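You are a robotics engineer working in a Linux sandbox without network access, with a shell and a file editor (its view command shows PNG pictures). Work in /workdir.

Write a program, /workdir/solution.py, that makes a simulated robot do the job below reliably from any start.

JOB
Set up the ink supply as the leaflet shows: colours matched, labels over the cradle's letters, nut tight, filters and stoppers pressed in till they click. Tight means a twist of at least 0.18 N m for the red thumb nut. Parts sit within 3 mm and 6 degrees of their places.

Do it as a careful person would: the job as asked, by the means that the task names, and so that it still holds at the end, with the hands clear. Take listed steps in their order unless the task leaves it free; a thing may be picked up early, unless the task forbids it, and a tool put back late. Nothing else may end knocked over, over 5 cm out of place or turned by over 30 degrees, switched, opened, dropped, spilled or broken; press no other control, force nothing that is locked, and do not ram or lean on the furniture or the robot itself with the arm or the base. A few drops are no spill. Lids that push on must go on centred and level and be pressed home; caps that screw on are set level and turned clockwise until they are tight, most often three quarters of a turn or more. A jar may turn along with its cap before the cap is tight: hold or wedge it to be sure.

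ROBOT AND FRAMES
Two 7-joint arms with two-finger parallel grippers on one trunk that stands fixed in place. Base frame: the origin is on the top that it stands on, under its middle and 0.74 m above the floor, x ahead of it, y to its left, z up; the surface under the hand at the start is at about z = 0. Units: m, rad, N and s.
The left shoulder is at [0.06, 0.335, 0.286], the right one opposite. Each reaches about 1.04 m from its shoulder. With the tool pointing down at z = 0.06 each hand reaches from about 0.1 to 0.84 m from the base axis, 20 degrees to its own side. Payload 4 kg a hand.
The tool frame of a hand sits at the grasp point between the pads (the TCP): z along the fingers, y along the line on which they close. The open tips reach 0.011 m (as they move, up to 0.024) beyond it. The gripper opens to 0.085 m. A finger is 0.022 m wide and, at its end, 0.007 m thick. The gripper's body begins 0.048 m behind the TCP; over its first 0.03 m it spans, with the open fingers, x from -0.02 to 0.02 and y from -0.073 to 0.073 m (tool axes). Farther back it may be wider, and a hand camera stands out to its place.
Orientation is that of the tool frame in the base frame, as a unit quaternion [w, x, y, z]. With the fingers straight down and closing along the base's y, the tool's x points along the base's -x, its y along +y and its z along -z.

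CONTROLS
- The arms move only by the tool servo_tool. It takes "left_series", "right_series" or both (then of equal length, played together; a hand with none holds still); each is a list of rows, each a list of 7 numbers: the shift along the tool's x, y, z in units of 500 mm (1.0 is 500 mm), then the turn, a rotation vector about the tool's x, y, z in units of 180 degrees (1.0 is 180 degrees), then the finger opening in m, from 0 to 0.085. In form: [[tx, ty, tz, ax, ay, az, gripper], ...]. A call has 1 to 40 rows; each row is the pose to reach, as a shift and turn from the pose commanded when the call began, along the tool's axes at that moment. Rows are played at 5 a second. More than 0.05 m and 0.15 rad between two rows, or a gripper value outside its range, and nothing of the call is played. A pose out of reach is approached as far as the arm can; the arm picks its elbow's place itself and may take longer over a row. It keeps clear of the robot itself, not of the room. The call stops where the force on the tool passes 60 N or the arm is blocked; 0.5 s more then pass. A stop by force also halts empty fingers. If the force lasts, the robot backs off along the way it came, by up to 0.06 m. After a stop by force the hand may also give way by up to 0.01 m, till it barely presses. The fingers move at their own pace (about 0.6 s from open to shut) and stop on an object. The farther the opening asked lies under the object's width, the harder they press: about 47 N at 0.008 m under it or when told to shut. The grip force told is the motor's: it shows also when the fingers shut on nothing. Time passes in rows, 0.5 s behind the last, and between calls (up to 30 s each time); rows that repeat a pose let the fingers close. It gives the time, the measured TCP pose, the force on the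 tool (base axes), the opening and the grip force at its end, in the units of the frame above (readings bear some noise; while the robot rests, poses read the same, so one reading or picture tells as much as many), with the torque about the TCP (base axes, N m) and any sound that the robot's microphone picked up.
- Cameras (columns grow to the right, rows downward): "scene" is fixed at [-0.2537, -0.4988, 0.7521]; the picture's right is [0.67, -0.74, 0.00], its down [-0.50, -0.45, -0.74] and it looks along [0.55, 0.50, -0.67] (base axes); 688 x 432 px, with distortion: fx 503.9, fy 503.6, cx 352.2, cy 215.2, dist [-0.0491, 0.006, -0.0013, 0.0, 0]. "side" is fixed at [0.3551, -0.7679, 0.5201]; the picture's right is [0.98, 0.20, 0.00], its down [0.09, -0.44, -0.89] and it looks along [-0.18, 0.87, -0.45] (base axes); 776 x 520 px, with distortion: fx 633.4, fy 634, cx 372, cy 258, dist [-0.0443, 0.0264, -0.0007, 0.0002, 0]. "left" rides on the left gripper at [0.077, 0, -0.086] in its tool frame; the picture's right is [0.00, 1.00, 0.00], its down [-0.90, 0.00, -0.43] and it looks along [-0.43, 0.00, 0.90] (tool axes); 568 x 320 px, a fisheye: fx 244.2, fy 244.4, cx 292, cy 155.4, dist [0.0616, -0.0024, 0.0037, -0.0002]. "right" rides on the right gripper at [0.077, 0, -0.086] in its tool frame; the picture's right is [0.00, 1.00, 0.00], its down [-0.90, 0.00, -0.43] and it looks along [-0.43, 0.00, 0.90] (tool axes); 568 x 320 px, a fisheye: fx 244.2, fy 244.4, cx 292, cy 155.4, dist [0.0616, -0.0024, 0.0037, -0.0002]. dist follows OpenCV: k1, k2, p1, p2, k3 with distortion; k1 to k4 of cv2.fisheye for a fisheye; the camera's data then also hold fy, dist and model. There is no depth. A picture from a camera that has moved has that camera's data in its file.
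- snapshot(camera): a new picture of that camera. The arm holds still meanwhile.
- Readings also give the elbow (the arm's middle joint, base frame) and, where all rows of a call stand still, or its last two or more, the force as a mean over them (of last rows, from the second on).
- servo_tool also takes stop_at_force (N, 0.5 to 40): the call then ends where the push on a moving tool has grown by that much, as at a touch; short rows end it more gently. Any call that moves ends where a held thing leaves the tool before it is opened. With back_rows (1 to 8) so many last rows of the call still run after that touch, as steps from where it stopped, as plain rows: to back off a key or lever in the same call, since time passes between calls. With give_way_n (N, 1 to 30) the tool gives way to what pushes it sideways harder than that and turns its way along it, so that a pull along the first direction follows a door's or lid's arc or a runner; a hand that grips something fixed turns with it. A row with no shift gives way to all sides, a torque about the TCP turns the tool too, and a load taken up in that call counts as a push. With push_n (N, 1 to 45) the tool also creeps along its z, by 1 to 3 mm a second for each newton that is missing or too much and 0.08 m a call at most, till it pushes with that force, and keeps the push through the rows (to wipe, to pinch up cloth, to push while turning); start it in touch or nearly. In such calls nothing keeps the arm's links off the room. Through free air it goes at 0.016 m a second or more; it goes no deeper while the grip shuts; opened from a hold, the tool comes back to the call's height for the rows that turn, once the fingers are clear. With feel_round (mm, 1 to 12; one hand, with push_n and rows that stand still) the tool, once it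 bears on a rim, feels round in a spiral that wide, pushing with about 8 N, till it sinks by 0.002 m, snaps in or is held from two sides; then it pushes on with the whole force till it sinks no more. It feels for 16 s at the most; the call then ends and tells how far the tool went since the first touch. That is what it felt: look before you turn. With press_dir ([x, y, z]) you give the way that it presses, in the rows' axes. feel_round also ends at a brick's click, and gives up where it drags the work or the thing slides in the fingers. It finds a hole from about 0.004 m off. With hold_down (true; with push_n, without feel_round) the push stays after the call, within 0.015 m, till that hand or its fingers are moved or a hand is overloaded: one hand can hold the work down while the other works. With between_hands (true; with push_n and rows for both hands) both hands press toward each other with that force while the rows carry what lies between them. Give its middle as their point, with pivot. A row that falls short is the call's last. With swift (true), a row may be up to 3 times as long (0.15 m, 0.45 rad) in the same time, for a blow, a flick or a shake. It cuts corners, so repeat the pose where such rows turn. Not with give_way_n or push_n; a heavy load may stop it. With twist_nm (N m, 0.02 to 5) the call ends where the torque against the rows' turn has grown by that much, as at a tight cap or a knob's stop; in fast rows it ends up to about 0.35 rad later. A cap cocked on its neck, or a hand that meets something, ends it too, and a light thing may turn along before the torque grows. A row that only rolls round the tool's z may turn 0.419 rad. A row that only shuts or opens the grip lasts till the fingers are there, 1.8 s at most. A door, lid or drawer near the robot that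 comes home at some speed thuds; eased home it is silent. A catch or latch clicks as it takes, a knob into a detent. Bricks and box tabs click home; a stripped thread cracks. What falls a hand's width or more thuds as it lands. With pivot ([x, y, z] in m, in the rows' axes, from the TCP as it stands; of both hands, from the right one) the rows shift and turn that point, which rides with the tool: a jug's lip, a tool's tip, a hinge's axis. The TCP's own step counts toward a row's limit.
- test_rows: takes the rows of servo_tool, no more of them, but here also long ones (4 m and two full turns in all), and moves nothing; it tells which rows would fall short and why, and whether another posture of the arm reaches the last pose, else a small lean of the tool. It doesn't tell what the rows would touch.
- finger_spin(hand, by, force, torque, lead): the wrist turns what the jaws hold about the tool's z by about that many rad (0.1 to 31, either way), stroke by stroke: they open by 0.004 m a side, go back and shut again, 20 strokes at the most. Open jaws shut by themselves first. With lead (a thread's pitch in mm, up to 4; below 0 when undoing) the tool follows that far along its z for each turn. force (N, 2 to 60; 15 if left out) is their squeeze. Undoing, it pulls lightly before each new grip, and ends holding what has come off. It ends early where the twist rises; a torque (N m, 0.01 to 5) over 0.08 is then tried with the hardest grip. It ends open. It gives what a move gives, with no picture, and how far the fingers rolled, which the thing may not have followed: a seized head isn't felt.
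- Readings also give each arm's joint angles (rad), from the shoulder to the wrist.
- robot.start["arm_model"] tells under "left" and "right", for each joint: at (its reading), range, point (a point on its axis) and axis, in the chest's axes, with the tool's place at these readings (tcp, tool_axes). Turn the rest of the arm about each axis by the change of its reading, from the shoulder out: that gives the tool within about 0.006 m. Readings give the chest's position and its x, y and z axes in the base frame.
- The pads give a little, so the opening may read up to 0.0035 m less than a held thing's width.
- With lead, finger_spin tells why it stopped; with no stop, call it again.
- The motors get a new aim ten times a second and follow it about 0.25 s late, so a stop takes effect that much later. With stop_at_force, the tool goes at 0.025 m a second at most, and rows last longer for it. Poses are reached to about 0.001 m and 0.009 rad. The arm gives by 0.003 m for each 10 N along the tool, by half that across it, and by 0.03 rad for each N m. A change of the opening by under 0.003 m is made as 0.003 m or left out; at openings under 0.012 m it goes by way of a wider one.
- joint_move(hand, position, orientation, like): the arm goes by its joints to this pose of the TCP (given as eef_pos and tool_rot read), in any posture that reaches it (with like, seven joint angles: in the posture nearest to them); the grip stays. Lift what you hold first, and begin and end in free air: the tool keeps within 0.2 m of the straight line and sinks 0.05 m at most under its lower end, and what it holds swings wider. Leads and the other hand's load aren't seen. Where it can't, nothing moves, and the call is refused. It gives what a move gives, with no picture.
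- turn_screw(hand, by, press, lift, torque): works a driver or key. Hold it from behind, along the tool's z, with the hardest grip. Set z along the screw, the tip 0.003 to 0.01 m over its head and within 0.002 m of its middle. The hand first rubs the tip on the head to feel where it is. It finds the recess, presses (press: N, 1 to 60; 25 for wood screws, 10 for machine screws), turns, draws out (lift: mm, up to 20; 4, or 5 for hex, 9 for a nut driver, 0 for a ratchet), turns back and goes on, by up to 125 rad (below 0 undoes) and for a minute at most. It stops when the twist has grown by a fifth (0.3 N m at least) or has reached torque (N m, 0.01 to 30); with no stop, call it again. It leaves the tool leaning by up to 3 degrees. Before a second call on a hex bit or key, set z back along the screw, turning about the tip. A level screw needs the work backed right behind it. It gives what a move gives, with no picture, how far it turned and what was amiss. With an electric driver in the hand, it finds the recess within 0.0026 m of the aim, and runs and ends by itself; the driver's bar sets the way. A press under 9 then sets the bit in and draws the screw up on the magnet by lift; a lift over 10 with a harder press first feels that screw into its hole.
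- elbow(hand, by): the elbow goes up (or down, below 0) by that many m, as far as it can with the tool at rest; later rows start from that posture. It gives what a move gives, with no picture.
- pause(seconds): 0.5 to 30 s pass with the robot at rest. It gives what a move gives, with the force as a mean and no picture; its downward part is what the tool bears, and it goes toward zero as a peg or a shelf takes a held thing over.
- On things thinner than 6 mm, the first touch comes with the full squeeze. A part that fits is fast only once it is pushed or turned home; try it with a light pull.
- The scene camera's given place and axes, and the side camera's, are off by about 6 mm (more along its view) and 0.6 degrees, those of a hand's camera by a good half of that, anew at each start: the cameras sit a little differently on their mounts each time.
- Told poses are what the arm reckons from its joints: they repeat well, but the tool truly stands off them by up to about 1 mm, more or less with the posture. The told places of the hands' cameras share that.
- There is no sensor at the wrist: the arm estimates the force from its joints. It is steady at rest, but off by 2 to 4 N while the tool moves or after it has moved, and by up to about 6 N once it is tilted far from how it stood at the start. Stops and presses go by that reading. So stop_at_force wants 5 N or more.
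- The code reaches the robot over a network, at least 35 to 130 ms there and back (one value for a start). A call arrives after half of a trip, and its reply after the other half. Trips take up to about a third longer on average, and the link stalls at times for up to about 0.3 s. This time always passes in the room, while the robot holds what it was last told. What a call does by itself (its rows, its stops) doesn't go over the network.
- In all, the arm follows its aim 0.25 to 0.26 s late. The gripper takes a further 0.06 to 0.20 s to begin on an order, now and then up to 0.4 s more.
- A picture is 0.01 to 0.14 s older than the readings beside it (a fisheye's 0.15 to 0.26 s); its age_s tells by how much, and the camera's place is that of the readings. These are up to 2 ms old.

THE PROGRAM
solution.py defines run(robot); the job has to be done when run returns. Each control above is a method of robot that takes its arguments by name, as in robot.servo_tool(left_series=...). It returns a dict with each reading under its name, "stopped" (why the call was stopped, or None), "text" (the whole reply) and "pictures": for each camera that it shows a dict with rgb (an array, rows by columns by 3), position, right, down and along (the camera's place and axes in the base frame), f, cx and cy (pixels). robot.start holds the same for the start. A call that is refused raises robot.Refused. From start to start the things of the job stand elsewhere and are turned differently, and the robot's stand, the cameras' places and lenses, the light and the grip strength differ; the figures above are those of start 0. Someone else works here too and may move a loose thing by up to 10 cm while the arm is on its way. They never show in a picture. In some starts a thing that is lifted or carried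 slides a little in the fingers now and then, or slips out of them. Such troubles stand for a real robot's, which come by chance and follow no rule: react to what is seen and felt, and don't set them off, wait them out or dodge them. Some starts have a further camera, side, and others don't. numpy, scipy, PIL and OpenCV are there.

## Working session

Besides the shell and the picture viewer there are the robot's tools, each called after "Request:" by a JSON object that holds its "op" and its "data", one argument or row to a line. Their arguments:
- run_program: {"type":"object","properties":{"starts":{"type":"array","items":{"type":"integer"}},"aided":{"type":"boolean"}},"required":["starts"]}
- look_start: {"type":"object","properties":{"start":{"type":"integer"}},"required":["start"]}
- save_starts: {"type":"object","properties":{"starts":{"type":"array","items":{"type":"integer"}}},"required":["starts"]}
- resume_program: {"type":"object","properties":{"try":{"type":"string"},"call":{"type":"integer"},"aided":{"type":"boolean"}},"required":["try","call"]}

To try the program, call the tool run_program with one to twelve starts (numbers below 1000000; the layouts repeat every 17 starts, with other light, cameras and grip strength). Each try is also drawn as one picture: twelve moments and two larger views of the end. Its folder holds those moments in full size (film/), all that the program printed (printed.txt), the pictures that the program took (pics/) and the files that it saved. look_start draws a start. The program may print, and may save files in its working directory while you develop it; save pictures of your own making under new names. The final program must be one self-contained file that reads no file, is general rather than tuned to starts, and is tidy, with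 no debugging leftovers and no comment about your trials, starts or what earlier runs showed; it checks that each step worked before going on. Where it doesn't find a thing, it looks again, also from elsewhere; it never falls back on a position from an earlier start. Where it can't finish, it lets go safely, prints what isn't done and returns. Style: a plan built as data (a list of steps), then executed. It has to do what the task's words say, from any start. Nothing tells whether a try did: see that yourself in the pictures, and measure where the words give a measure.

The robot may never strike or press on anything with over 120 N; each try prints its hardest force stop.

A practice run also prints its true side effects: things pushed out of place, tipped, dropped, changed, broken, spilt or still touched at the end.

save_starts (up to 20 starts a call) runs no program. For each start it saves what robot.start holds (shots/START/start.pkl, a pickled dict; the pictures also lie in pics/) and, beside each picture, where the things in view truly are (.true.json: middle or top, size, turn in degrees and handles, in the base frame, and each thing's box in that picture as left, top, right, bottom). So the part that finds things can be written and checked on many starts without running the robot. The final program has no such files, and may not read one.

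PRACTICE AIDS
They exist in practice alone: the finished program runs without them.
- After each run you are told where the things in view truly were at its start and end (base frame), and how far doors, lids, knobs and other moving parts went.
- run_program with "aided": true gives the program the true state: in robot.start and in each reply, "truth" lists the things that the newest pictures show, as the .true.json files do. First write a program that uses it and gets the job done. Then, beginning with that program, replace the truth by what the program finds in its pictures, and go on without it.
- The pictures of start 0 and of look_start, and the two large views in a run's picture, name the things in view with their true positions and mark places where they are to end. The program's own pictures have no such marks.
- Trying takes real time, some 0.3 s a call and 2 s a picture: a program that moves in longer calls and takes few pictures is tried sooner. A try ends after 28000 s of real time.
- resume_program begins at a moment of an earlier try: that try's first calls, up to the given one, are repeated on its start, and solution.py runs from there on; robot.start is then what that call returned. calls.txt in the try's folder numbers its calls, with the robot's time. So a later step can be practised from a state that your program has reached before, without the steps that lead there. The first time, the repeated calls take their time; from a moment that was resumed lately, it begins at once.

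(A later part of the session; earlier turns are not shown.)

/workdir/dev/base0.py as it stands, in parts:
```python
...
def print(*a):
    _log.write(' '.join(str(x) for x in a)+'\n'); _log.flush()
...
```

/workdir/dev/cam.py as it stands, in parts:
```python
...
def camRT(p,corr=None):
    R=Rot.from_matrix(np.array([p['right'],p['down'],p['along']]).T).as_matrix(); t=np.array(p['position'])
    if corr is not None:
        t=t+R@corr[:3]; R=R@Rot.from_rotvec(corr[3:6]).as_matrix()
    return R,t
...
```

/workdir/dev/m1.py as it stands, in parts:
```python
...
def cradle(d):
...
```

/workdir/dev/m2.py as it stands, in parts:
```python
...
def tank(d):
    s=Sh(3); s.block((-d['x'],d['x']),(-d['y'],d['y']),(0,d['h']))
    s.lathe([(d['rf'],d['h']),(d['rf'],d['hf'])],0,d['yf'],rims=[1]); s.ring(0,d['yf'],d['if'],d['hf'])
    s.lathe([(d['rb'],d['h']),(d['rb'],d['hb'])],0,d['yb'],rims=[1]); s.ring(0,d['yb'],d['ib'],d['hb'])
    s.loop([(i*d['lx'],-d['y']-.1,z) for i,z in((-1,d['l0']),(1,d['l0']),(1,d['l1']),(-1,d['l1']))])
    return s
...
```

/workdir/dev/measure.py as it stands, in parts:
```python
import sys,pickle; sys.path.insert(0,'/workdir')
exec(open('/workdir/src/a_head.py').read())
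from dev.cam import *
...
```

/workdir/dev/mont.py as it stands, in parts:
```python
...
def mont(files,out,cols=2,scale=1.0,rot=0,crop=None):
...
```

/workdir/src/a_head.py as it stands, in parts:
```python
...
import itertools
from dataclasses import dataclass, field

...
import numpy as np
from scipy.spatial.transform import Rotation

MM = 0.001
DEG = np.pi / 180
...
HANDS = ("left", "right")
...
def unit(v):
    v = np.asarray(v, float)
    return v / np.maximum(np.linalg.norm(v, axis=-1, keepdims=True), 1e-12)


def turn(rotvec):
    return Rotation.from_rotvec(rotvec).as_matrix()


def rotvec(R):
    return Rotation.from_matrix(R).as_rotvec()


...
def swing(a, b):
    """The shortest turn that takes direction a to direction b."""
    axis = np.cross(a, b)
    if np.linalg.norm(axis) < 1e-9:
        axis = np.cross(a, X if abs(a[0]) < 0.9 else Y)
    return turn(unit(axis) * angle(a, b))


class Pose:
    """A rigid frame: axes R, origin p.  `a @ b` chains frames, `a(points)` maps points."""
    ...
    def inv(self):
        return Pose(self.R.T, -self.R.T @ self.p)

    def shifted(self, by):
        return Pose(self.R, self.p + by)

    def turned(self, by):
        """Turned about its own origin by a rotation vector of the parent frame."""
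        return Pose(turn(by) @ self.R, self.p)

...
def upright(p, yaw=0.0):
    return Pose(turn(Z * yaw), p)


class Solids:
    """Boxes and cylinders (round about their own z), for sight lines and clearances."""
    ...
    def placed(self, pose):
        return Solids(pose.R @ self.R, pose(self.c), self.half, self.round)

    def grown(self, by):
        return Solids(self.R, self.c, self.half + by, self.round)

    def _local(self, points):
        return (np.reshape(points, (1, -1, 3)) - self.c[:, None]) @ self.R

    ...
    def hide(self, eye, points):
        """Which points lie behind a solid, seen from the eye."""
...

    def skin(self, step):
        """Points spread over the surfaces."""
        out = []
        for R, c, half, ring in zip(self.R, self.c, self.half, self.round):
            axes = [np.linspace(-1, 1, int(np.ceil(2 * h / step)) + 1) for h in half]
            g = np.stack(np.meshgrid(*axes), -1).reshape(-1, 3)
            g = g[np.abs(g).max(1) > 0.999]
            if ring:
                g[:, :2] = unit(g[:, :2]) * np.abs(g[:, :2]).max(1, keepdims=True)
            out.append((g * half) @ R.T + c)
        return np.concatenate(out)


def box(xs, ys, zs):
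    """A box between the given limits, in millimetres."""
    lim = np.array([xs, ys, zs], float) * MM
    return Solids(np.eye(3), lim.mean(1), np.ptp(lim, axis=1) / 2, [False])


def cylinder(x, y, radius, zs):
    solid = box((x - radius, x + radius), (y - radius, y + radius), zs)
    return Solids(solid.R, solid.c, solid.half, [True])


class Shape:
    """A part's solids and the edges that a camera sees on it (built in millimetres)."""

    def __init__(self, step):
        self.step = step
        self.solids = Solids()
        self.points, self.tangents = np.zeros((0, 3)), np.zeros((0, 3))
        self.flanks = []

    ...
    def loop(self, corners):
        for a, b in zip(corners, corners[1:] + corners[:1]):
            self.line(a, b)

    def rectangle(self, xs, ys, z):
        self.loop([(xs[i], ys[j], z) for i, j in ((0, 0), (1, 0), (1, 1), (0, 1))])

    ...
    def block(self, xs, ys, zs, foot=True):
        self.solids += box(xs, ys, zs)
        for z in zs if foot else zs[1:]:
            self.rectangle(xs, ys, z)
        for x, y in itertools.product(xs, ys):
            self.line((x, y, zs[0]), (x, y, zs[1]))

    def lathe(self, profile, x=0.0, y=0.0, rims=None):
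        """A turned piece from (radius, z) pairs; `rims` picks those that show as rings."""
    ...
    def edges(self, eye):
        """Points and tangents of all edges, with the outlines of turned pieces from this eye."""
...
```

```bash
cd /workdir; python3 - <<'EOF'
s=open('src/a_head.py').read()
s=s.replace('''    def skin(self, step):
        """Points spread over the surfaces."""
        out = []
        for R, c, half, ring in zip(self.R, self.c, self.half, self.round):
            axes = [np.linspace(-1, 1, int(np.ceil(2 * h / step)) + 1) for h in half]
            g = np.stack(np.meshgrid(*axes), -1).reshape(-1, 3)
            g = g[np.abs(g).max(1) > 0.999]
            if ring:
                g[:, :2] = unit(g[:, :2]) * np.abs(g[:, :2]).max(1, keepdims=True)
            out.append((g * half) @ R.T + c)
        return np.concatenate(out)
''','''    def skins(self, step, faces=True):
        """For each solid, points spread over its faces, or else only along its edges."""
        out = []
        for R, c, half, ring in zip(self.R, self.c, self.half, self.round):
            counts = np.maximum(np.ceil(2 * half / step).astype(int) + 1, [5 * ring, 5 * ring, 0])
            g = np.stack(np.meshgrid(*[np.linspace(-1, 1, n) for n in counts]), -1).reshape(-1, 3)
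            g = g[(np.abs(g) > 0.999).sum(1) >= (1 if faces else 2)]
            if ring:
                g[:, :2] = unit(g[:, :2]) * np.abs(g[:, :2]).max(1, keepdims=True)
            out.append((g * half) @ R.T + c)
        return out

    def skin(self, step, faces=True):
        return np.concatenate(self.skins(step, faces))
''')
s=s.replace('''    def _local(self, points):''','''    def near(self, point, radius):
        gap = np.abs(self._local(point)[:, 0]) - self.half
        keep = np.linalg.norm(np.maximum(gap, 0), axis=1) < radius
        return Solids(self.R[keep], self.c[keep], self.half[keep], self.round[keep])

    def _local(self, points):''')
s=s.replace('''class Shape:''','''def beam(a, b, width, depth, round_=False):
    """A bar from a to b, `width` across along x as far as it can be; in millimetres."""
    a, b = np.array(a, float), np.array(b, float)
    half = np.array([width, depth, np.linalg.norm(b - a)]) / 2
    return Solids(swing(Z, b - a), (a + b) / 2 * MM, half * MM, [round_])


class Shape:''')
open('src/a_head.py','w').write(s)
EOF
cat > src/b_shapes.py <<'EOF'

# ---------------------------------------------------------------- the kit and the hand (mm)

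SLOT_X = {"cyan": -72.3, "magenta": -34.15, "yellow": 34.15, "black": 72.3}
SLOT_FLOOR, CRADLE_TOP, POST_TOP = 10, 44.5, 117
TANK_HEIGHT, PORT_HEIGHT, PORT_Y = 84, 12, 15.7
BOARD_TOP = 9 * MM


def board_shape():
    """The kit board with its rack and the rests for the bar; x runs away from the robot."""
    s = Shape(8)
    s.block((-140, 140), (-310, 310), (0, 9), foot=False)
    s.block((-108, -12), (-296, -130), (9, 19), foot=False)
    for y in (-276, -234, -192, -150):
        s.ring(-30, y, 2.9, 19)
        s.ring(-90, y, 4.3, 19)
    for y in (-246, -174):
        s.solids += box((94, 126), (y - 4, y + 4), (9, 18))
    return s


def cradle_shape():
    """Origin under the middle; the letters face -y."""
    s = Shape(3)
    s.block((-105, 105), (-45, 45), (0, 10), foot=False)
    s.block((-98.5, 98.5), (-31.15, 31.15), (10, CRADLE_TOP), foot=False)
    for x in SLOT_X.values():
        s.rectangle((x - 15.7, x + 15.7), (-24.7, 24.7), CRADLE_TOP)
    s.lathe([(6, CRADLE_TOP), (6, 93)], rims=[1])
    s.lathe([(2.9, 93), (2.9, POST_TOP)], rims=[])
    return s


def tank_shape():
    """Origin in the middle of the body; the label and the wide port are at -y."""
    s, top = Shape(2.5), TANK_HEIGHT / 2
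    s.block((-14.9, 14.9), (-23.9, 23.9), (-top, top - 0.2))
    for y, outer, bore in ((-PORT_Y, 6.7, 4.75), (PORT_Y, 5.3, 3.3)):
        s.lathe([(outer, top), (outer, top + PORT_HEIGHT)], y=y, rims=[1])
        s.ring(0, y, bore, top + PORT_HEIGHT)
    s.loop([(x, -24, z) for x, z in ((-12.3, -4.5), (12.3, -4.5), (12.3, 37.5), (-12.3, 37.5))])
    return s


def bar_shape():
    s = Shape(4)
    s.block((-90, 90), (-7, 7), (-5, 5))
    for z in (-5, 5):
        s.ring(0, 0, 3.5, z)
    return s


def nut_shape():
    s = Shape(2)
    s.lathe([(13.85, -8), (13.85, 8)])
    for z in (-8, 8):
        s.ring(0, 0, 3.1, z)
    return s


def filter_shape():
    """Origin in the body; the longer, chamfered spigot at -z goes into the tank."""
    s = Shape(1)
    s.lathe([(8, -5), (8, 5)])
    s.lathe([(2.75, 5), (2.75, 11.15)], rims=[1])
    s.lathe([(1.5, -12), (2.75, -10.7), (2.75, -5)], rims=[0])
    return s


def stopper_shape():
    """Origin in the head; the plug is at -z."""
    s = Shape(1)
    s.lathe([(7.1, -6), (7.1, 5.3), (6.4, 6)], rims=[0, 2])
    s.lathe([(2.8, -13), (4, -11.2), (4, -6)], rims=[0])
    return s


def tip_reach(opening):
    """How far the finger tips stand out beyond the TCP (m)."""
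    return np.sqrt(0.0564 ** 2 - (opening / 2 - 0.006) ** 2) - 0.032


def finger_solids(opening):
    """The pads with their backing, and the links that carry them, in the tool frame."""
    y, tip = opening / MM / 2, tip_reach(opening) / MM
    knuckle = (0, 66, -66 - 0.62 * y)
    pad = box((-11, 11), (y, y + 7), (tip - 38, tip)) + box((-8, 8), (y + 7, y + 13), (tip - 44, tip - 7))
    links = (box((-14, 14), (y + 2, y + 31), (tip - 58, tip - 42))
             + beam((0, y + 25, tip - 50), knuckle, 28, 14) + beam((0, 30, -88), knuckle, 18, 14)
             + beam((0, y + 7, tip - 44), (0, 13, -82), 39, 12))
    mirror = upright((0, 0, 0), np.pi)
    return pad + pad.placed(mirror), links + links.placed(mirror)


PALM = box((-16, 16), (-38, 38), (-106, -49))
WRIST = (cylinder(0, 0, 39, (-200, -104)) + cylinder(0, 0, 47, (-350, -200))
         + box((-57, -30), (-14, 14), (-123, -84)) + box((30, 82), (-48, 48), (-168, -138))
         + beam((80, 0, -88), (93, 0, -116), 28, 28) + beam((35, 0, -125), (78, 0, -107), 10, 10))
CAMERA_MOUNT = Pose(Rotation.from_matrix([[0, -0.9031, -0.4294], [1, 0, 0], [0, -0.4294, 0.9031]]).as_matrix(),
                    (0.0768, 0, -0.0858))

EOF
cat > src/c_vision.py <<'EOF'

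# ---------------------------------------------------------------- seeing

class Lens:
    """What is learnt about one hand camera: how it sits on its mount, and its colour cast."""

    def __init__(self):
        self.error = np.zeros(6)
        self.gains = None

    @property
    def correction(self):
        return Pose(turn(self.error[3:]), self.error[:3])


class View:
    """One picture of a hand camera."""

    def __init__(self, picture, lens, opening):
        self.lens, self.opening = lens, opening
        self.rgb = np.asarray(picture["rgb"], np.uint8)
        axes = np.array([picture["right"], picture["down"], picture["along"]]).T
        self.told = Pose(Rotation.from_matrix(axes).as_matrix(), picture["position"])
        self.tool = self.told @ CAMERA_MOUNT.inv()
        self.focal = np.array([picture["f"], picture["fy"]])
        self.centre = np.array([picture["cx"], picture["cy"]])
        self.bend = np.r_[np.asarray(picture["dist"])[3::-1], 1]
        pads, links = finger_solids(opening)
        self.fingers = (pads.grown(0.8 * MM) + (links + PALM).grown(2.5 * MM)).placed(self.tool)
        self.smooth = cv2.GaussianBlur(self.rgb.astype(np.float32), (0, 0), 0.7)
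        rough = np.linalg.norm(self.smooth[:, 1:] - self.smooth[:, :-1], axis=2)
        self.grain = float(np.median(rough[:, 100:-100]))
        lit = cv2.blur(self.smooth.max(2), (5, 5)) > 12
        rows, columns = np.indices(lit.shape)
        radius = np.hypot(columns - self.centre[0], rows - self.centre[1])
        self.inside = radius < np.percentile(radius[lit], 99.9) - 8

    @property
    def camera(self):
        return self.told @ self.lens.correction

    def project(self, points):
        c = self.camera.inv()(points)
        r = np.hypot(c[..., 0], c[..., 1]) + 1e-12
        theta = np.minimum(np.arctan2(r, c[..., 2]), 1.6)
        scale = theta * np.polyval(self.bend, theta ** 2) / r
        return c[..., :2] * scale[..., None] * self.focal + self.centre

    def slopes(self, points, normals):
        """Pixels that each point moves along its normal for a metre along each base axis."""
        uv = self.project(points)
        return np.stack([((self.project(points + 1e-5 * a) - uv) * normals).sum(-1) / 1e-5 for a in (X, Y, Z)], -1)

    def ray(self, uv):
        xy = (np.asarray(uv) - self.centre) / self.focal
        theta = bent = np.linalg.norm(xy) + 1e-12
        for _ in range(8):
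            theta = bent / np.polyval(self.bend, theta ** 2)
        return self.camera.R @ np.r_[xy / bent * np.sin(theta), np.cos(theta)]

    def on_level(self, uv, z):
        ray, eye = self.ray(uv), self.camera.p
        return eye + ray * (z - eye[2]) / min(ray[2], -1e-3)

    def pixel_size(self, point):
        return np.linalg.norm(point - self.camera.p) / self.focal[0]

    def sample(self, image, uv):
        uv = np.asarray(uv, np.float32).reshape(-1, np.shape(uv)[-2], 2)
        return cv2.remap(image.astype(np.float32, copy=False), uv[..., 0], uv[..., 1], cv2.INTER_LINEAR)

    def sees(self, points, screens=None):
        uv = self.project(points)
        size = np.array(self.inside.shape[::-1])
        pixel = np.clip(uv, 0, size - 1).astype(int)
        framed = ((uv > 4) & (uv < size - 5)).all(-1) & self.inside[pixel[:, 1], pixel[:, 0]]
        solids = self.fingers if screens is None else self.fingers + screens
        return framed & ~solids.hide(self.camera.p, points)

    def shadow(self, solids):
        """The pixels that the solids cover."""
        mask = np.zeros(self.inside.shape, np.uint8)
        for points in solids.skins(0.04, faces=False):
            if (self.camera.inv()(points)[:, 2] > 0).any():
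                cv2.fillConvexPoly(mask, cv2.convexHull(np.round(self.project(points)).astype(np.int32)), 1)
        return mask > 0

    @cached_property
    def clear(self):
        return self.inside & ~self.shadow(self.fingers)

    @cached_property
    def balanced(self):
        """Colours with the cast taken out, judged by the grey things that fill most of a wide view."""
        if self.lens.gains is None:
            pixels = self.smooth[self.clear]
            pixels = pixels[pixels.mean(1) > np.median(pixels.mean(1))]
            cast = np.median(pixels / pixels.mean(1, keepdims=True), axis=0)
            self.lens.gains = (1 / cast).astype(np.float32)
        return self.smooth * self.lens.gains

    def coloured(self, colour):
        """The pixels that may belong to a thing of this colour."""
        hue, vivid, bright = cv2.split(cv2.cvtColor(self.balanced, cv2.COLOR_RGB2HSV))
        if colour in HUES:
            middle, spread, low, high = HUES[colour]
            mask = (np.abs((hue - middle + 180) % 360 - 180) < spread) & (vivid > low) & (vivid <= high) & (bright > 28)
        else:
            around = cv2.medianBlur(np.clip(bright, 0, 255).astype(np.uint8), 121).astype(np.float32)
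            grey = self.balanced.min(2)
            if colour == "black":
                mask = (bright < 0.62 * around) & (vivid < 0.24)
            else:
                mask = (grey > 1.02 * around) & (vivid < 0.24)
        return mask & self.clear

    def blobs(self, colour, veil=None):
        """The pixel lists of all patches of this colour outside the veil."""
        mask = self.coloured(colour) if veil is None else self.coloured(colour) & ~veil
        count, labels, stats, _ = cv2.connectedComponentsWithStats(mask.astype(np.uint8))
        return [np.argwhere(labels == k)[:, ::-1].astype(float) for k in range(1, count) if stats[k, 4] >= 8]

    def plan_view(self, image, z, xs, ys):
        """The image laid flat on the level z, rows along x and columns along y."""
        grid = np.stack(np.meshgrid(xs, ys, [z], indexing="ij"), -1)[:, :, 0]
        uv = self.project(grid)
        return self.sample(image, uv), self.sample(self.clear, uv) > 0.99


# hue and its spread in degrees, least and most saturation
HUES = {"cyan": (197, 16, 0.42, 1), "magenta": (329, 17, 0.33, 1), "yellow": (52, 10, 0.55, 1),
        "red": (2, 12, 0.48, 1), "brown": (27, 16, 0.2, 0.62)}


def find_edges(view, shape, pose, screens, reach):
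    """For each visible edge point of the shape, the nearest colour step across it in the picture."""
    eye = pose.inv()(view.camera.p)
    points, tangents = shape.edges(eye)
    own = shape.solids.grown(-0.05 * MM).hide(eye, points + unit(eye - points) * 0.3 * MM)
    keep = ~own & view.sees(pose(points), screens)
    points, tangents = pose(points[keep]), tangents[keep] @ pose.R.T
    if not len(points):
        return points, np.zeros((0, 2)), np.zeros(0), np.zeros(0)
    uv = view.project(points)
    along = unit(view.project(points + 1e-4 * tangents) - uv)
    normals = along[:, ::-1] * [-1, 1]
    steps = np.arange(-reach - 1, reach + 1.01, 0.5)
    line = uv[:, None] + steps[:, None] * normals[:, None]
    profile = sum(view.sample(view.smooth, line + k * along[:, None]) for k in (-0.9, 0, 0.9)) / 3
    rise, steps = np.linalg.norm(profile[:, 2:] - profile[:, :-2], axis=2), steps[1:-1]
    left, here, right = rise[:, :-2], rise[:, 1:-1], rise[:, 2:]
    merit = np.sqrt(here) * np.exp(-(steps[1:-1] / reach) ** 2) * ((here >= left) & (here >= right))
    best = np.arange(len(uv)), merit.argmax(1)
    bend = np.minimum(left[best] - 2 * here[best] + right[best], -1e-6)
    offsets = steps[1:-1][best[1]] + np.clip(0.25 * (left[best] - right[best]) / bend, -0.5, 0.5)
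    strength = np.clip((here[best] - 1.5 * view.grain - 0.5) / (8 + 2 * view.grain), 0, 1) * (merit[best] > 0)
    return points, normals, offsets, strength


@dataclass
class Fit:
    pose: Pose
    support: float      # share of the visible edges that the pictures bear out
    count: int          # how many edge points were visible


def freedom(shift, tilt, axes=np.eye(3)):
    """How firmly a fit is tied to its first guess: leeway in mm and degrees along the given axes."""
    leeway = np.r_[np.broadcast_to(shift, 3) * MM, np.broadcast_to(tilt, 3) * DEG]
    frame = np.kron(np.eye(2), axes)
    return frame @ np.diag(leeway ** -2.0) @ frame.T


def robust_step(rows, offsets, strength, scale, stiffness, drift):
    """Least squares with outliers played down, and a spring back to the first guess."""
    step = np.zeros(rows.shape[1])
    for width in (2 * scale, scale, scale, scale):
        weight = strength / (1 + ((offsets - rows @ step) / width) ** 2) ** 2 / 0.6 ** 2
        weighted = rows.T * weight
        step = np.linalg.solve(weighted @ rows + stiffness, weighted @ offsets - stiffness @ drift)
    return step


def refine(shape, guess, views, stiffness, screens=None, reaches=(5, 3.5, 2.5, 2, 2), start=None):
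    """Move the shape until its edges lie on the edges in the pictures."""
    pose = start or guess
    for reach in reaches:
        rows, offsets, strengths = [], [], []
        for view in views:
            points, normals, offset, strength = find_edges(view, shape, pose, screens, reach)
            slope = view.slopes(points, normals)
            rows.append(np.c_[slope, np.cross(points - pose.p, slope)])
            offsets.append(offset)
            strengths.append(strength)
        rows, offsets, strengths = map(np.concatenate, (rows, offsets, strengths))
        drift = np.r_[pose.p - guess.p, rotvec(pose.R @ guess.R.T)]
        step = robust_step(rows, offsets, strengths, 0.35 * reach, stiffness, drift)
        pose = pose.shifted(step[:3]).turned(step[3:])
    borne_out = np.sqrt(strengths) * np.exp(-((offsets - rows @ step) / 0.8) ** 2)
    return Fit(pose, float(borne_out.sum() / (len(offsets) + 5)), len(offsets))


def calibrate(lens, sights, screens):
    """Find how the camera sits on its mount from views of things that stand still on the table.

    `sights` lists (shape, pose, views); the improved poses are returned."""
    poses = [pose for _, pose, _ in sights]
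    size = 6 * len(sights) + 6
    stiffness = np.kron(np.eye(len(sights) + 1), freedom((30, 30, 0.1), (0.02, 0.02, 5)))
    stiffness[:6, :6] = freedom(3, 0.5)
    for reach in (8, 6, 4, 3, 2, 2):
        rows, offsets, strengths = [], [], []
        for k, (shape, _, views) in enumerate(sights):
            for view in views:
                points, normals, offset, strength = find_edges(view, shape, poses[k], screens[k], reach)
                slope = view.slopes(points, normals)
                row = np.zeros((len(points), size))
                row[:, :3] = -slope @ view.told.R
                row[:, 3:6] = -np.cross(points - view.camera.p, slope) @ view.told.R
                row[:, 6 * k + 6:6 * k + 12] = np.c_[slope, np.cross(points - poses[k].p, slope)]
                rows.append(row)
                offsets.append(offset)
                strengths.append(strength)
        drift = [np.r_[pose.p - sight[1].p, rotvec(pose.R @ sight[1].R.T)] for pose, sight in zip(poses, sights)]
        step = robust_step(*map(np.concatenate, (rows, offsets, strengths)), 0.35 * reach, stiffness,
                           np.concatenate([lens.error] + drift))
        lens.error = lens.error + step[:6]
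        poses = [pose.shifted(s[:3]).turned(s[3:]) for pose, s in zip(poses, step[6:].reshape(-1, 6))]
    return poses


def outline_guesses(shape, attitudes, views, blobs, centre):
    """Poses, best first, whose convex outlines match the patches in the views."""
    corners = shape.solids.skin(1, faces=False)
    corners = corners[ConvexHull(corners).vertices]
    t = np.arange(20) * np.pi / 10
    directions = np.c_[np.cos(t), np.sin(t)]
    extents = np.concatenate([(blob @ directions.T).max(0) + 0.4 for blob in blobs])
    R = np.array(attitudes)
    p = centre - R @ (corners.max(0) + corners.min(0)) / 2
    for round_ in range(9):
        points = corners @ R.transpose(0, 2, 1) + p[:, None]
        rows, reached = [], []
        for view in views:
            spans = view.project(points) @ directions.T
            touching = np.take_along_axis(points, spans.argmax(1)[..., None], 1)
            slope = view.slopes(touching, directions)
            rows.append(np.concatenate([slope, np.cross(touching - p[:, None], slope)], 2))
            reached.append(spans.max(1))
        rows, misses = np.concatenate(rows, 1), extents - np.concatenate(reached, 1)
        weighted = rows.transpose(0, 2, 1) / (1 + np.abs(misses[:, None]) / 2)
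        damping = freedom(15, 0.5 if round_ == 0 else 7)
        step = np.linalg.solve(weighted @ rows + damping, weighted @ misses[..., None])[..., 0]
        p, R = p + step[:, :3], turn(step[:, 3:]) @ R
    return [Pose(R[k], p[k]) for k in np.argsort(np.log1p(np.abs(misses)).mean(1))]


def meet(views, pixels):
    """The point nearest to the sight lines through the pixels."""
    across = [np.eye(3) - np.outer(view.ray(uv), view.ray(uv)) for view, uv in zip(views, pixels)]
    return np.linalg.solve(sum(across) + 1e-9 * np.eye(3), sum(a @ v.camera.p for a, v in zip(across, views)))


def find_board(views):
    """The kit board: a brown oblong of known size with no brown round it."""
    cell = 0.005
    xs, ys = np.arange(-0.1, 0.9, cell), np.arange(-1.1, 1.1, cell)
    flat = [view.plan_view(view.coloured("brown"), BOARD_TOP, xs, ys) for view in views]
    seen = sum(valid.astype(np.float32) for _, valid in flat)
    brown = (sum(image * valid for image, valid in flat) / np.maximum(seen, 1) - 0.35) * (seen > 0)
    inner, outer = (cv2.boxFilter(brown.astype(np.float32), -1, (int(0.62 / cell) + k, int(0.28 / cell) + k),
                                  normalize=False) for k in (0, 16))
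    merit = 3 * inner - 2 * outer
    i, j = np.unravel_index(merit.argmax(), merit.shape)
    fit = refine(BOARD, upright((xs[i], ys[j], 0)), views, freedom((20, 20, 0.1), (0.02, 0.02, 3)),
                 reaches=(8, 6, 4, 3, 2, 2))
    return fit if inner[i, j] > 0.15 * 0.62 * 0.28 / cell ** 2 and fit.support > 0.2 else None


def cradle_guesses(views, board):
    """Poses at which the empty cradle's top, light with four dark slots, matches the views."""
    cell = 0.002
    xs, ys = board.p[0] + np.arange(-0.32, 0.32, cell), board.p[1] + np.arange(-0.45, 0.45, cell)
    flat = [view.plan_view(np.log(view.balanced.min(2) + 10), BOARD_TOP + CRADLE_TOP * MM, xs, ys) for view in views]
    grid = np.stack(np.meshgrid(*[np.arange(-54, 55) * cell / MM] * 2, indexing="ij"), -1)
    found = []
    for yaw in np.arange(0, 180, 4) * DEG:
        x, y = np.abs(np.moveaxis(grid @ turn(Z * yaw)[:2, :2], -1, 0))
        slots = (y < 24.7) & (np.minimum(np.abs(x - SLOT_X["yellow"]), np.abs(x - SLOT_X["black"])) < 15.7)
        top = (x < 98.5) & (y < 31.15) & ~slots
        rim = (x < 104) & (y < 36) & ~top & ~slots
        pattern = (top / top.sum() - 0.7 * slots / slots.sum() - 0.3 * rim / rim.sum()).astype(np.float32)
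        merit = np.max([cv2.filter2D(image, -1, pattern)
                        - 5 * cv2.filter2D((~valid).astype(np.float32), -1, np.abs(pattern))
                        for image, valid in flat], 0)
        i, j = np.unravel_index(merit.argmax(), merit.shape)
        found.append((merit[i, j], upright((xs[i], ys[j], BOARD_TOP), yaw)))
    return [pose for _, pose in sorted(found, key=lambda item: -item[0])[:5]]


def letter_votes(cradle, views):
    """How much of the cradle's cyan, magenta and yellow squares shows where this pose has them."""
    votes = 0.0
    for view, colour in itertools.product(views, ("cyan", "magenta", "yellow")):
        square = [(SLOT_X[colour] + x, -31.3, z) for x in (-11, -6, 0, 6, 11) for z in (19, 24, 30, 36, 40)]
        points = cradle(np.array(square) * MM)
        facing = -unit(view.camera.p - points[12]) @ cradle.R[:, 1] > 0.15
        votes += facing * (view.sample(view.coloured(colour), view.project(points))[0] * view.sees(points)).mean()
    return votes


BOARD, CRADLE = board_shape(), cradle_shape()

EOF
sed -i 's/^from dataclasses import dataclass, field/from dataclasses import dataclass\nfrom functools import cached_property, lru_cache/; s/^from scipy.spatial.transform import Rotation/from scipy.spatial import ConvexHull\nfrom scipy.spatial.transform import Rotation/' src/a_head.py
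cat > dev/load.py <<'EOF'
import sys,pickle,glob,time; sys.path.insert(0,'/workdir')
for _f in sorted(glob.glob('/workdir/src/*.py')): exec(compile(open(_f).read(),_f,'exec'))
from dev.mont import mont
np.set_printoptions(precision=3,suppress=True,linewidth=170)
def draw(view,items,scale=2,r=None,screens=None,at=None):
    im=cv2.resize(view.rgb,None,fx=scale,fy=scale,interpolation=cv2.INTER_CUBIC)
    for shape,pose in items:
        pts,n,o,s=find_edges(view,shape,pose,screens,2)
        for q,oo,ss in zip(view.project(pts),o,s):
            cv2.circle(im,tuple(np.round((q+.5)*scale-.5).astype(int)),1 if scale>2 else 0,(0,255,0) if ss>0.1 and abs(oo)<0.8 else (255,0,0),-1)
    if r:
        c=(view.project(items[0][1].p if at is None else at)+.5)*scale
        im=cv2.getRectSubPix(im,(int(2*r*scale),int(2*r*scale)),(float(np.clip(c[0],0,im.shape[1]-1)),float(np.clip(c[1],0,im.shape[0]-1))))
    return im[::-1,::-1].copy()
EOF
cat > dev/t1.py <<'EOF'
exec(open('/workdir/dev/load.py').read())
ims=[]
for st in (1,2,8,12,14):
    L=pickle.load(open(f'runs/003_start{st}/log.pkl','rb')); lens={h:Lens() for h in HANDS}
    t=time.time()
    V=[View(p,lens[p['cam']],0.085) for p in L[:4]]
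    b=find_board(V); t1=time.time()
    g=cradle_guesses(V,b.pose); t2=time.time()
    f=max((refine(CRADLE,x,V,freedom((20,20,.1),(.02,.02,5))) for x in g),key=lambda f:f.support)
    print(st,b.pose.p,b.pose.yaw/DEG,round(b.support,2),f.pose.p,round(f.pose.yaw/DEG),round(f.support,2),[round(letter_votes(f.pose@upright((0,0,0),a),V),2) for a in(0,np.pi)],[round(v.grain,1) for v in V],[l.gains for l in lens.values()],'%.1f %.1f %.1f'%(t1-t,t2-t1,time.time()-t2))
    if st in(1,12):
      for v in (V[1],V[3]):
        im=v.rgb//3
        for c,col in (('brown',(120,70,20)),('cyan',(0,255,255)),('magenta',(255,0,255)),('yellow',(255,255,0)),('red',(255,0,0)),('black',(0,0,255)),('white',(255,255,255))): im[v.coloured(c)]=col
        im[~v.clear]=v.rgb[~v.clear]//2+np.array([0,60,0],np.uint8)
        ims.append(im[::-1,::-1])
mont(ims,'tmp/c1.png',2,1.3)
EOF
python3 dev/t1.py
```

```text
1 [ 0.361 -0.351 -0.   ] -0.21475951413652655 0.49 [ 0.309 -0.327  0.008] 77 0.56 [np.float32(0.0), np.float32(0.0)] [1.0, 1.2, 1.1, 1.2] [array([1.026, 0.997, 0.977], dtype=float32), array([1.002, 0.998, 0.999], dtype=float32)] 0.2 1.6 0.3
2 [ 0.363 -0.247 -0.   ] 0.03187461772242851 0.56 [ 0.363 -0.247  0.009] 90 0.57 [np.float32(0.0), np.float32(0.0)] [1.7, 1.9, 1.9, 1.7] [array([1.007, 1.007, 0.985], dtype=float32), array([0.997, 1.012, 0.99 ], dtype=float32)] 0.2 1.6 0.3
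8 [ 0.364 -0.148 -0.   ] 0.0226255140445107 0.53 [ 0.364 -0.148  0.009] 90 0.53 [np.float32(0.0), np.float32(0.0)] [1.3, 1.1, 1.3, 1.3] [array([0.989, 1.01 , 1.   ], dtype=float32), array([0.999, 0.997, 1.003], dtype=float32)] 0.2 1.6 0.4
12 [ 0.271  0.055 -0.   ] -0.26927875360815623 0.3 [0.21  0.028 0.009] 42 0.29 [np.float32(2.33), np.float32(0.0)] [1.9, 1.2, 1.3, 2.0] [array([1.016, 0.997, 0.986], dtype=float32), array([0.95 , 1.009, 1.041], dtype=float32)] 0.2 1.6 0.3
14 [ 0.361 -0.149 -0.   ] 0.17807747898284673 0.5 [ 0.362 -0.122  0.009] 175 0.43 [np.float32(2.0), np.float32(0.0)] [0.9, 1.2, 1.2, 1.0] [array([1.01 , 0.998, 0.992], dtype=float32), array([0.989, 1.   , 1.011], dtype=float32)] 0.2 1.7 0.4
```

```bash
cd /workdir && ls -la . src dev runs tmp | head -150 && wc -l src/* dev/*.py
```

```text
.:
total 60
drwxr-xr-x  9 agent agent  4096 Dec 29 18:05 .
drwxr-xr-x 22 root  root   4096 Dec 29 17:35 ..
drwxr-xr-x  2 agent agent  4096 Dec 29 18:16 dev
drwxr-xr-x  2 agent agent  4096 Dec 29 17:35 pics
drwxr-xr-x 10 agent agent  4096 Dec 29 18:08 runs
drwxr-xr-x 19 agent agent  4096 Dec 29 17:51 shots
-rw-r--r--  1 agent agent  6630 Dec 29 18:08 solution.py
drwxr-xr-x  2 agent agent  4096 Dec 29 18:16 src
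drwxr-xr-x  3 agent agent  4096 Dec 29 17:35 start0
drwxr-xr-x  2 agent agent  4096 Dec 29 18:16 tmp
-rw-r--r--  1 agent agent 15475 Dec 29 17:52 truth_all.txt

dev:
total 64
drwxr-xr-x 2 agent agent 4096 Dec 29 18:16 .
drwxr-xr-x 9 agent agent 4096 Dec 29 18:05 ..
-rw-r--r-- 1 agent agent 5101 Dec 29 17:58 base0.py
-rw-r--r-- 1 agent agent 1470 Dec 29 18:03 cam.py
-rw-r--r-- 1 agent agent  912 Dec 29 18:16 load.py
-rw-r--r-- 1 agent agent 1472 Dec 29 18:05 m1.py
-rw-r--r-- 1 agent agent 3873 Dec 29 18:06 m2.py
-rw-r--r-- 1 agent agent 3080 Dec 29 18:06 m3.py
-rw-r--r-- 1 agent agent  881 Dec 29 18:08 m4.py
-rw-r--r-- 1 agent agent 1355 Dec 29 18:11 m5.py
-rw-r--r-- 1 agent agent  966 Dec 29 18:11 m6.py
-rw-r--r-- 1 agent agent  966 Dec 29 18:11 m7.py
-rw-r--r-- 1 agent agent 3519 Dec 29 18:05 measure.py
-rw-r--r-- 1 agent agent  576 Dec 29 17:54 mont.py
-rw-r--r-- 1 agent agent 1100 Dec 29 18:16 t1.py

runs:
total 40
drwxr-xr-x 10 agent agent 4096 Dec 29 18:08 .
drwxr-xr-x  9 agent agent 4096 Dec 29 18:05 ..
drwxr-xr-x  4 agent agent 4096 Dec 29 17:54 002_start0
drwxr-xr-x  4 agent agent 4096 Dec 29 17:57 003_start1
drwxr-xr-x  4 agent agent 4096 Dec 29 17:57 003_start12
drwxr-xr-x  4 agent agent 4096 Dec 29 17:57 003_start14
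drwxr-xr-x  4 agent agent 4096 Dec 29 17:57 003_start2
drwxr-xr-x  4 agent agent 4096 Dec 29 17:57 003_start8
drwxr-xr-x  4 agent agent 4096 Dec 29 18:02 004_start0
drwxr-xr-x  4 agent agent 4096 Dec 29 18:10 005_start0

src:
total 40
drwxr-xr-x 2 agent agent  4096 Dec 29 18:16 .
drwxr-xr-x 9 agent agent  4096 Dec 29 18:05 ..
-rw-r--r-- 1 agent agent  8795 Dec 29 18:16 a_head.py
-rw-r--r-- 1 agent agent  3748 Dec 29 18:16 b_shapes.py
-rw-r--r-- 1 agent agent 15853 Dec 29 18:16 c_vision.py

tmp:
total 33060
drwxr-xr-x 2 agent agent    4096 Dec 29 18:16 .
drwxr-xr-x 9 agent agent    4096 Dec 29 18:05 ..
-rw-r--r-- 1 agent agent 3028544 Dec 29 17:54 a.png
-rw-r--r-- 1 agent agent 1662120 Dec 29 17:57 a2.png
-rw-r--r-- 1 agent agent 2412928 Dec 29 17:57 a3.png
-rw-r--r-- 1 agent agent  967147 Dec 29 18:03 a4.png
-rw-r--r-- 1 agent agent 1313285 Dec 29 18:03 a5.png
-rw-r--r-- 1 agent agent 1981814 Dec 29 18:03 a6.png
-rw-r--r-- 1 agent agent 2199742 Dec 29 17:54 b.png
-rw-r--r-- 1 agent agent  921732 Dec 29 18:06 b1.png
-rw-r--r-- 1 agent agent  632371 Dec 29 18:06 b2.png
-rw-r--r-- 1 agent agent  659985 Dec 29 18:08 b3.png
-rw-r--r-- 1 agent agent  877952 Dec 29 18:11 b4.png
-rw-r--r-- 1 agent agent  432052 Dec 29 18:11 b5.png
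-rw-r--r-- 1 agent agent 1069969 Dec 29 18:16 c1.png
-rw-r--r-- 1 agent agent     196 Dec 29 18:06 cal0.pkl
-rw-r--r-- 1 agent agent     780 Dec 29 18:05 cr.pkl
-rw-r--r-- 1 agent agent       0 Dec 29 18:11 log.txt
-rw-r--r-- 1 agent agent 2243603 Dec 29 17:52 scenes0.png
-rw-r--r-- 1 agent agent 2360782 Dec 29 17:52 scenes1.png
-rw-r--r-- 1 agent agent 2078525 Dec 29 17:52 scenes2.png
-rw-r--r-- 1 agent agent 3130472 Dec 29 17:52 sides0.png
-rw-r--r-- 1 agent agent 2960421 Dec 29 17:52 sides1.png
-rw-r--r-- 1 agent agent 2856241 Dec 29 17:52 sides2.png
  231 src/a_head.py
  102 src/b_shapes.py
  313 src/c_vision.py
   92 dev/base0.py
   27 dev/cam.py
   14 dev/load.py
   24 dev/m1.py
   63 dev/m2.py
   43 dev/m3.py
   17 dev/m4.py
   21 dev/m5.py
   14 dev/m6.py
   15 dev/m7.py
   70 dev/measure.py
   11 dev/mont.py
   17 dev/t1.py
 1074 total
```

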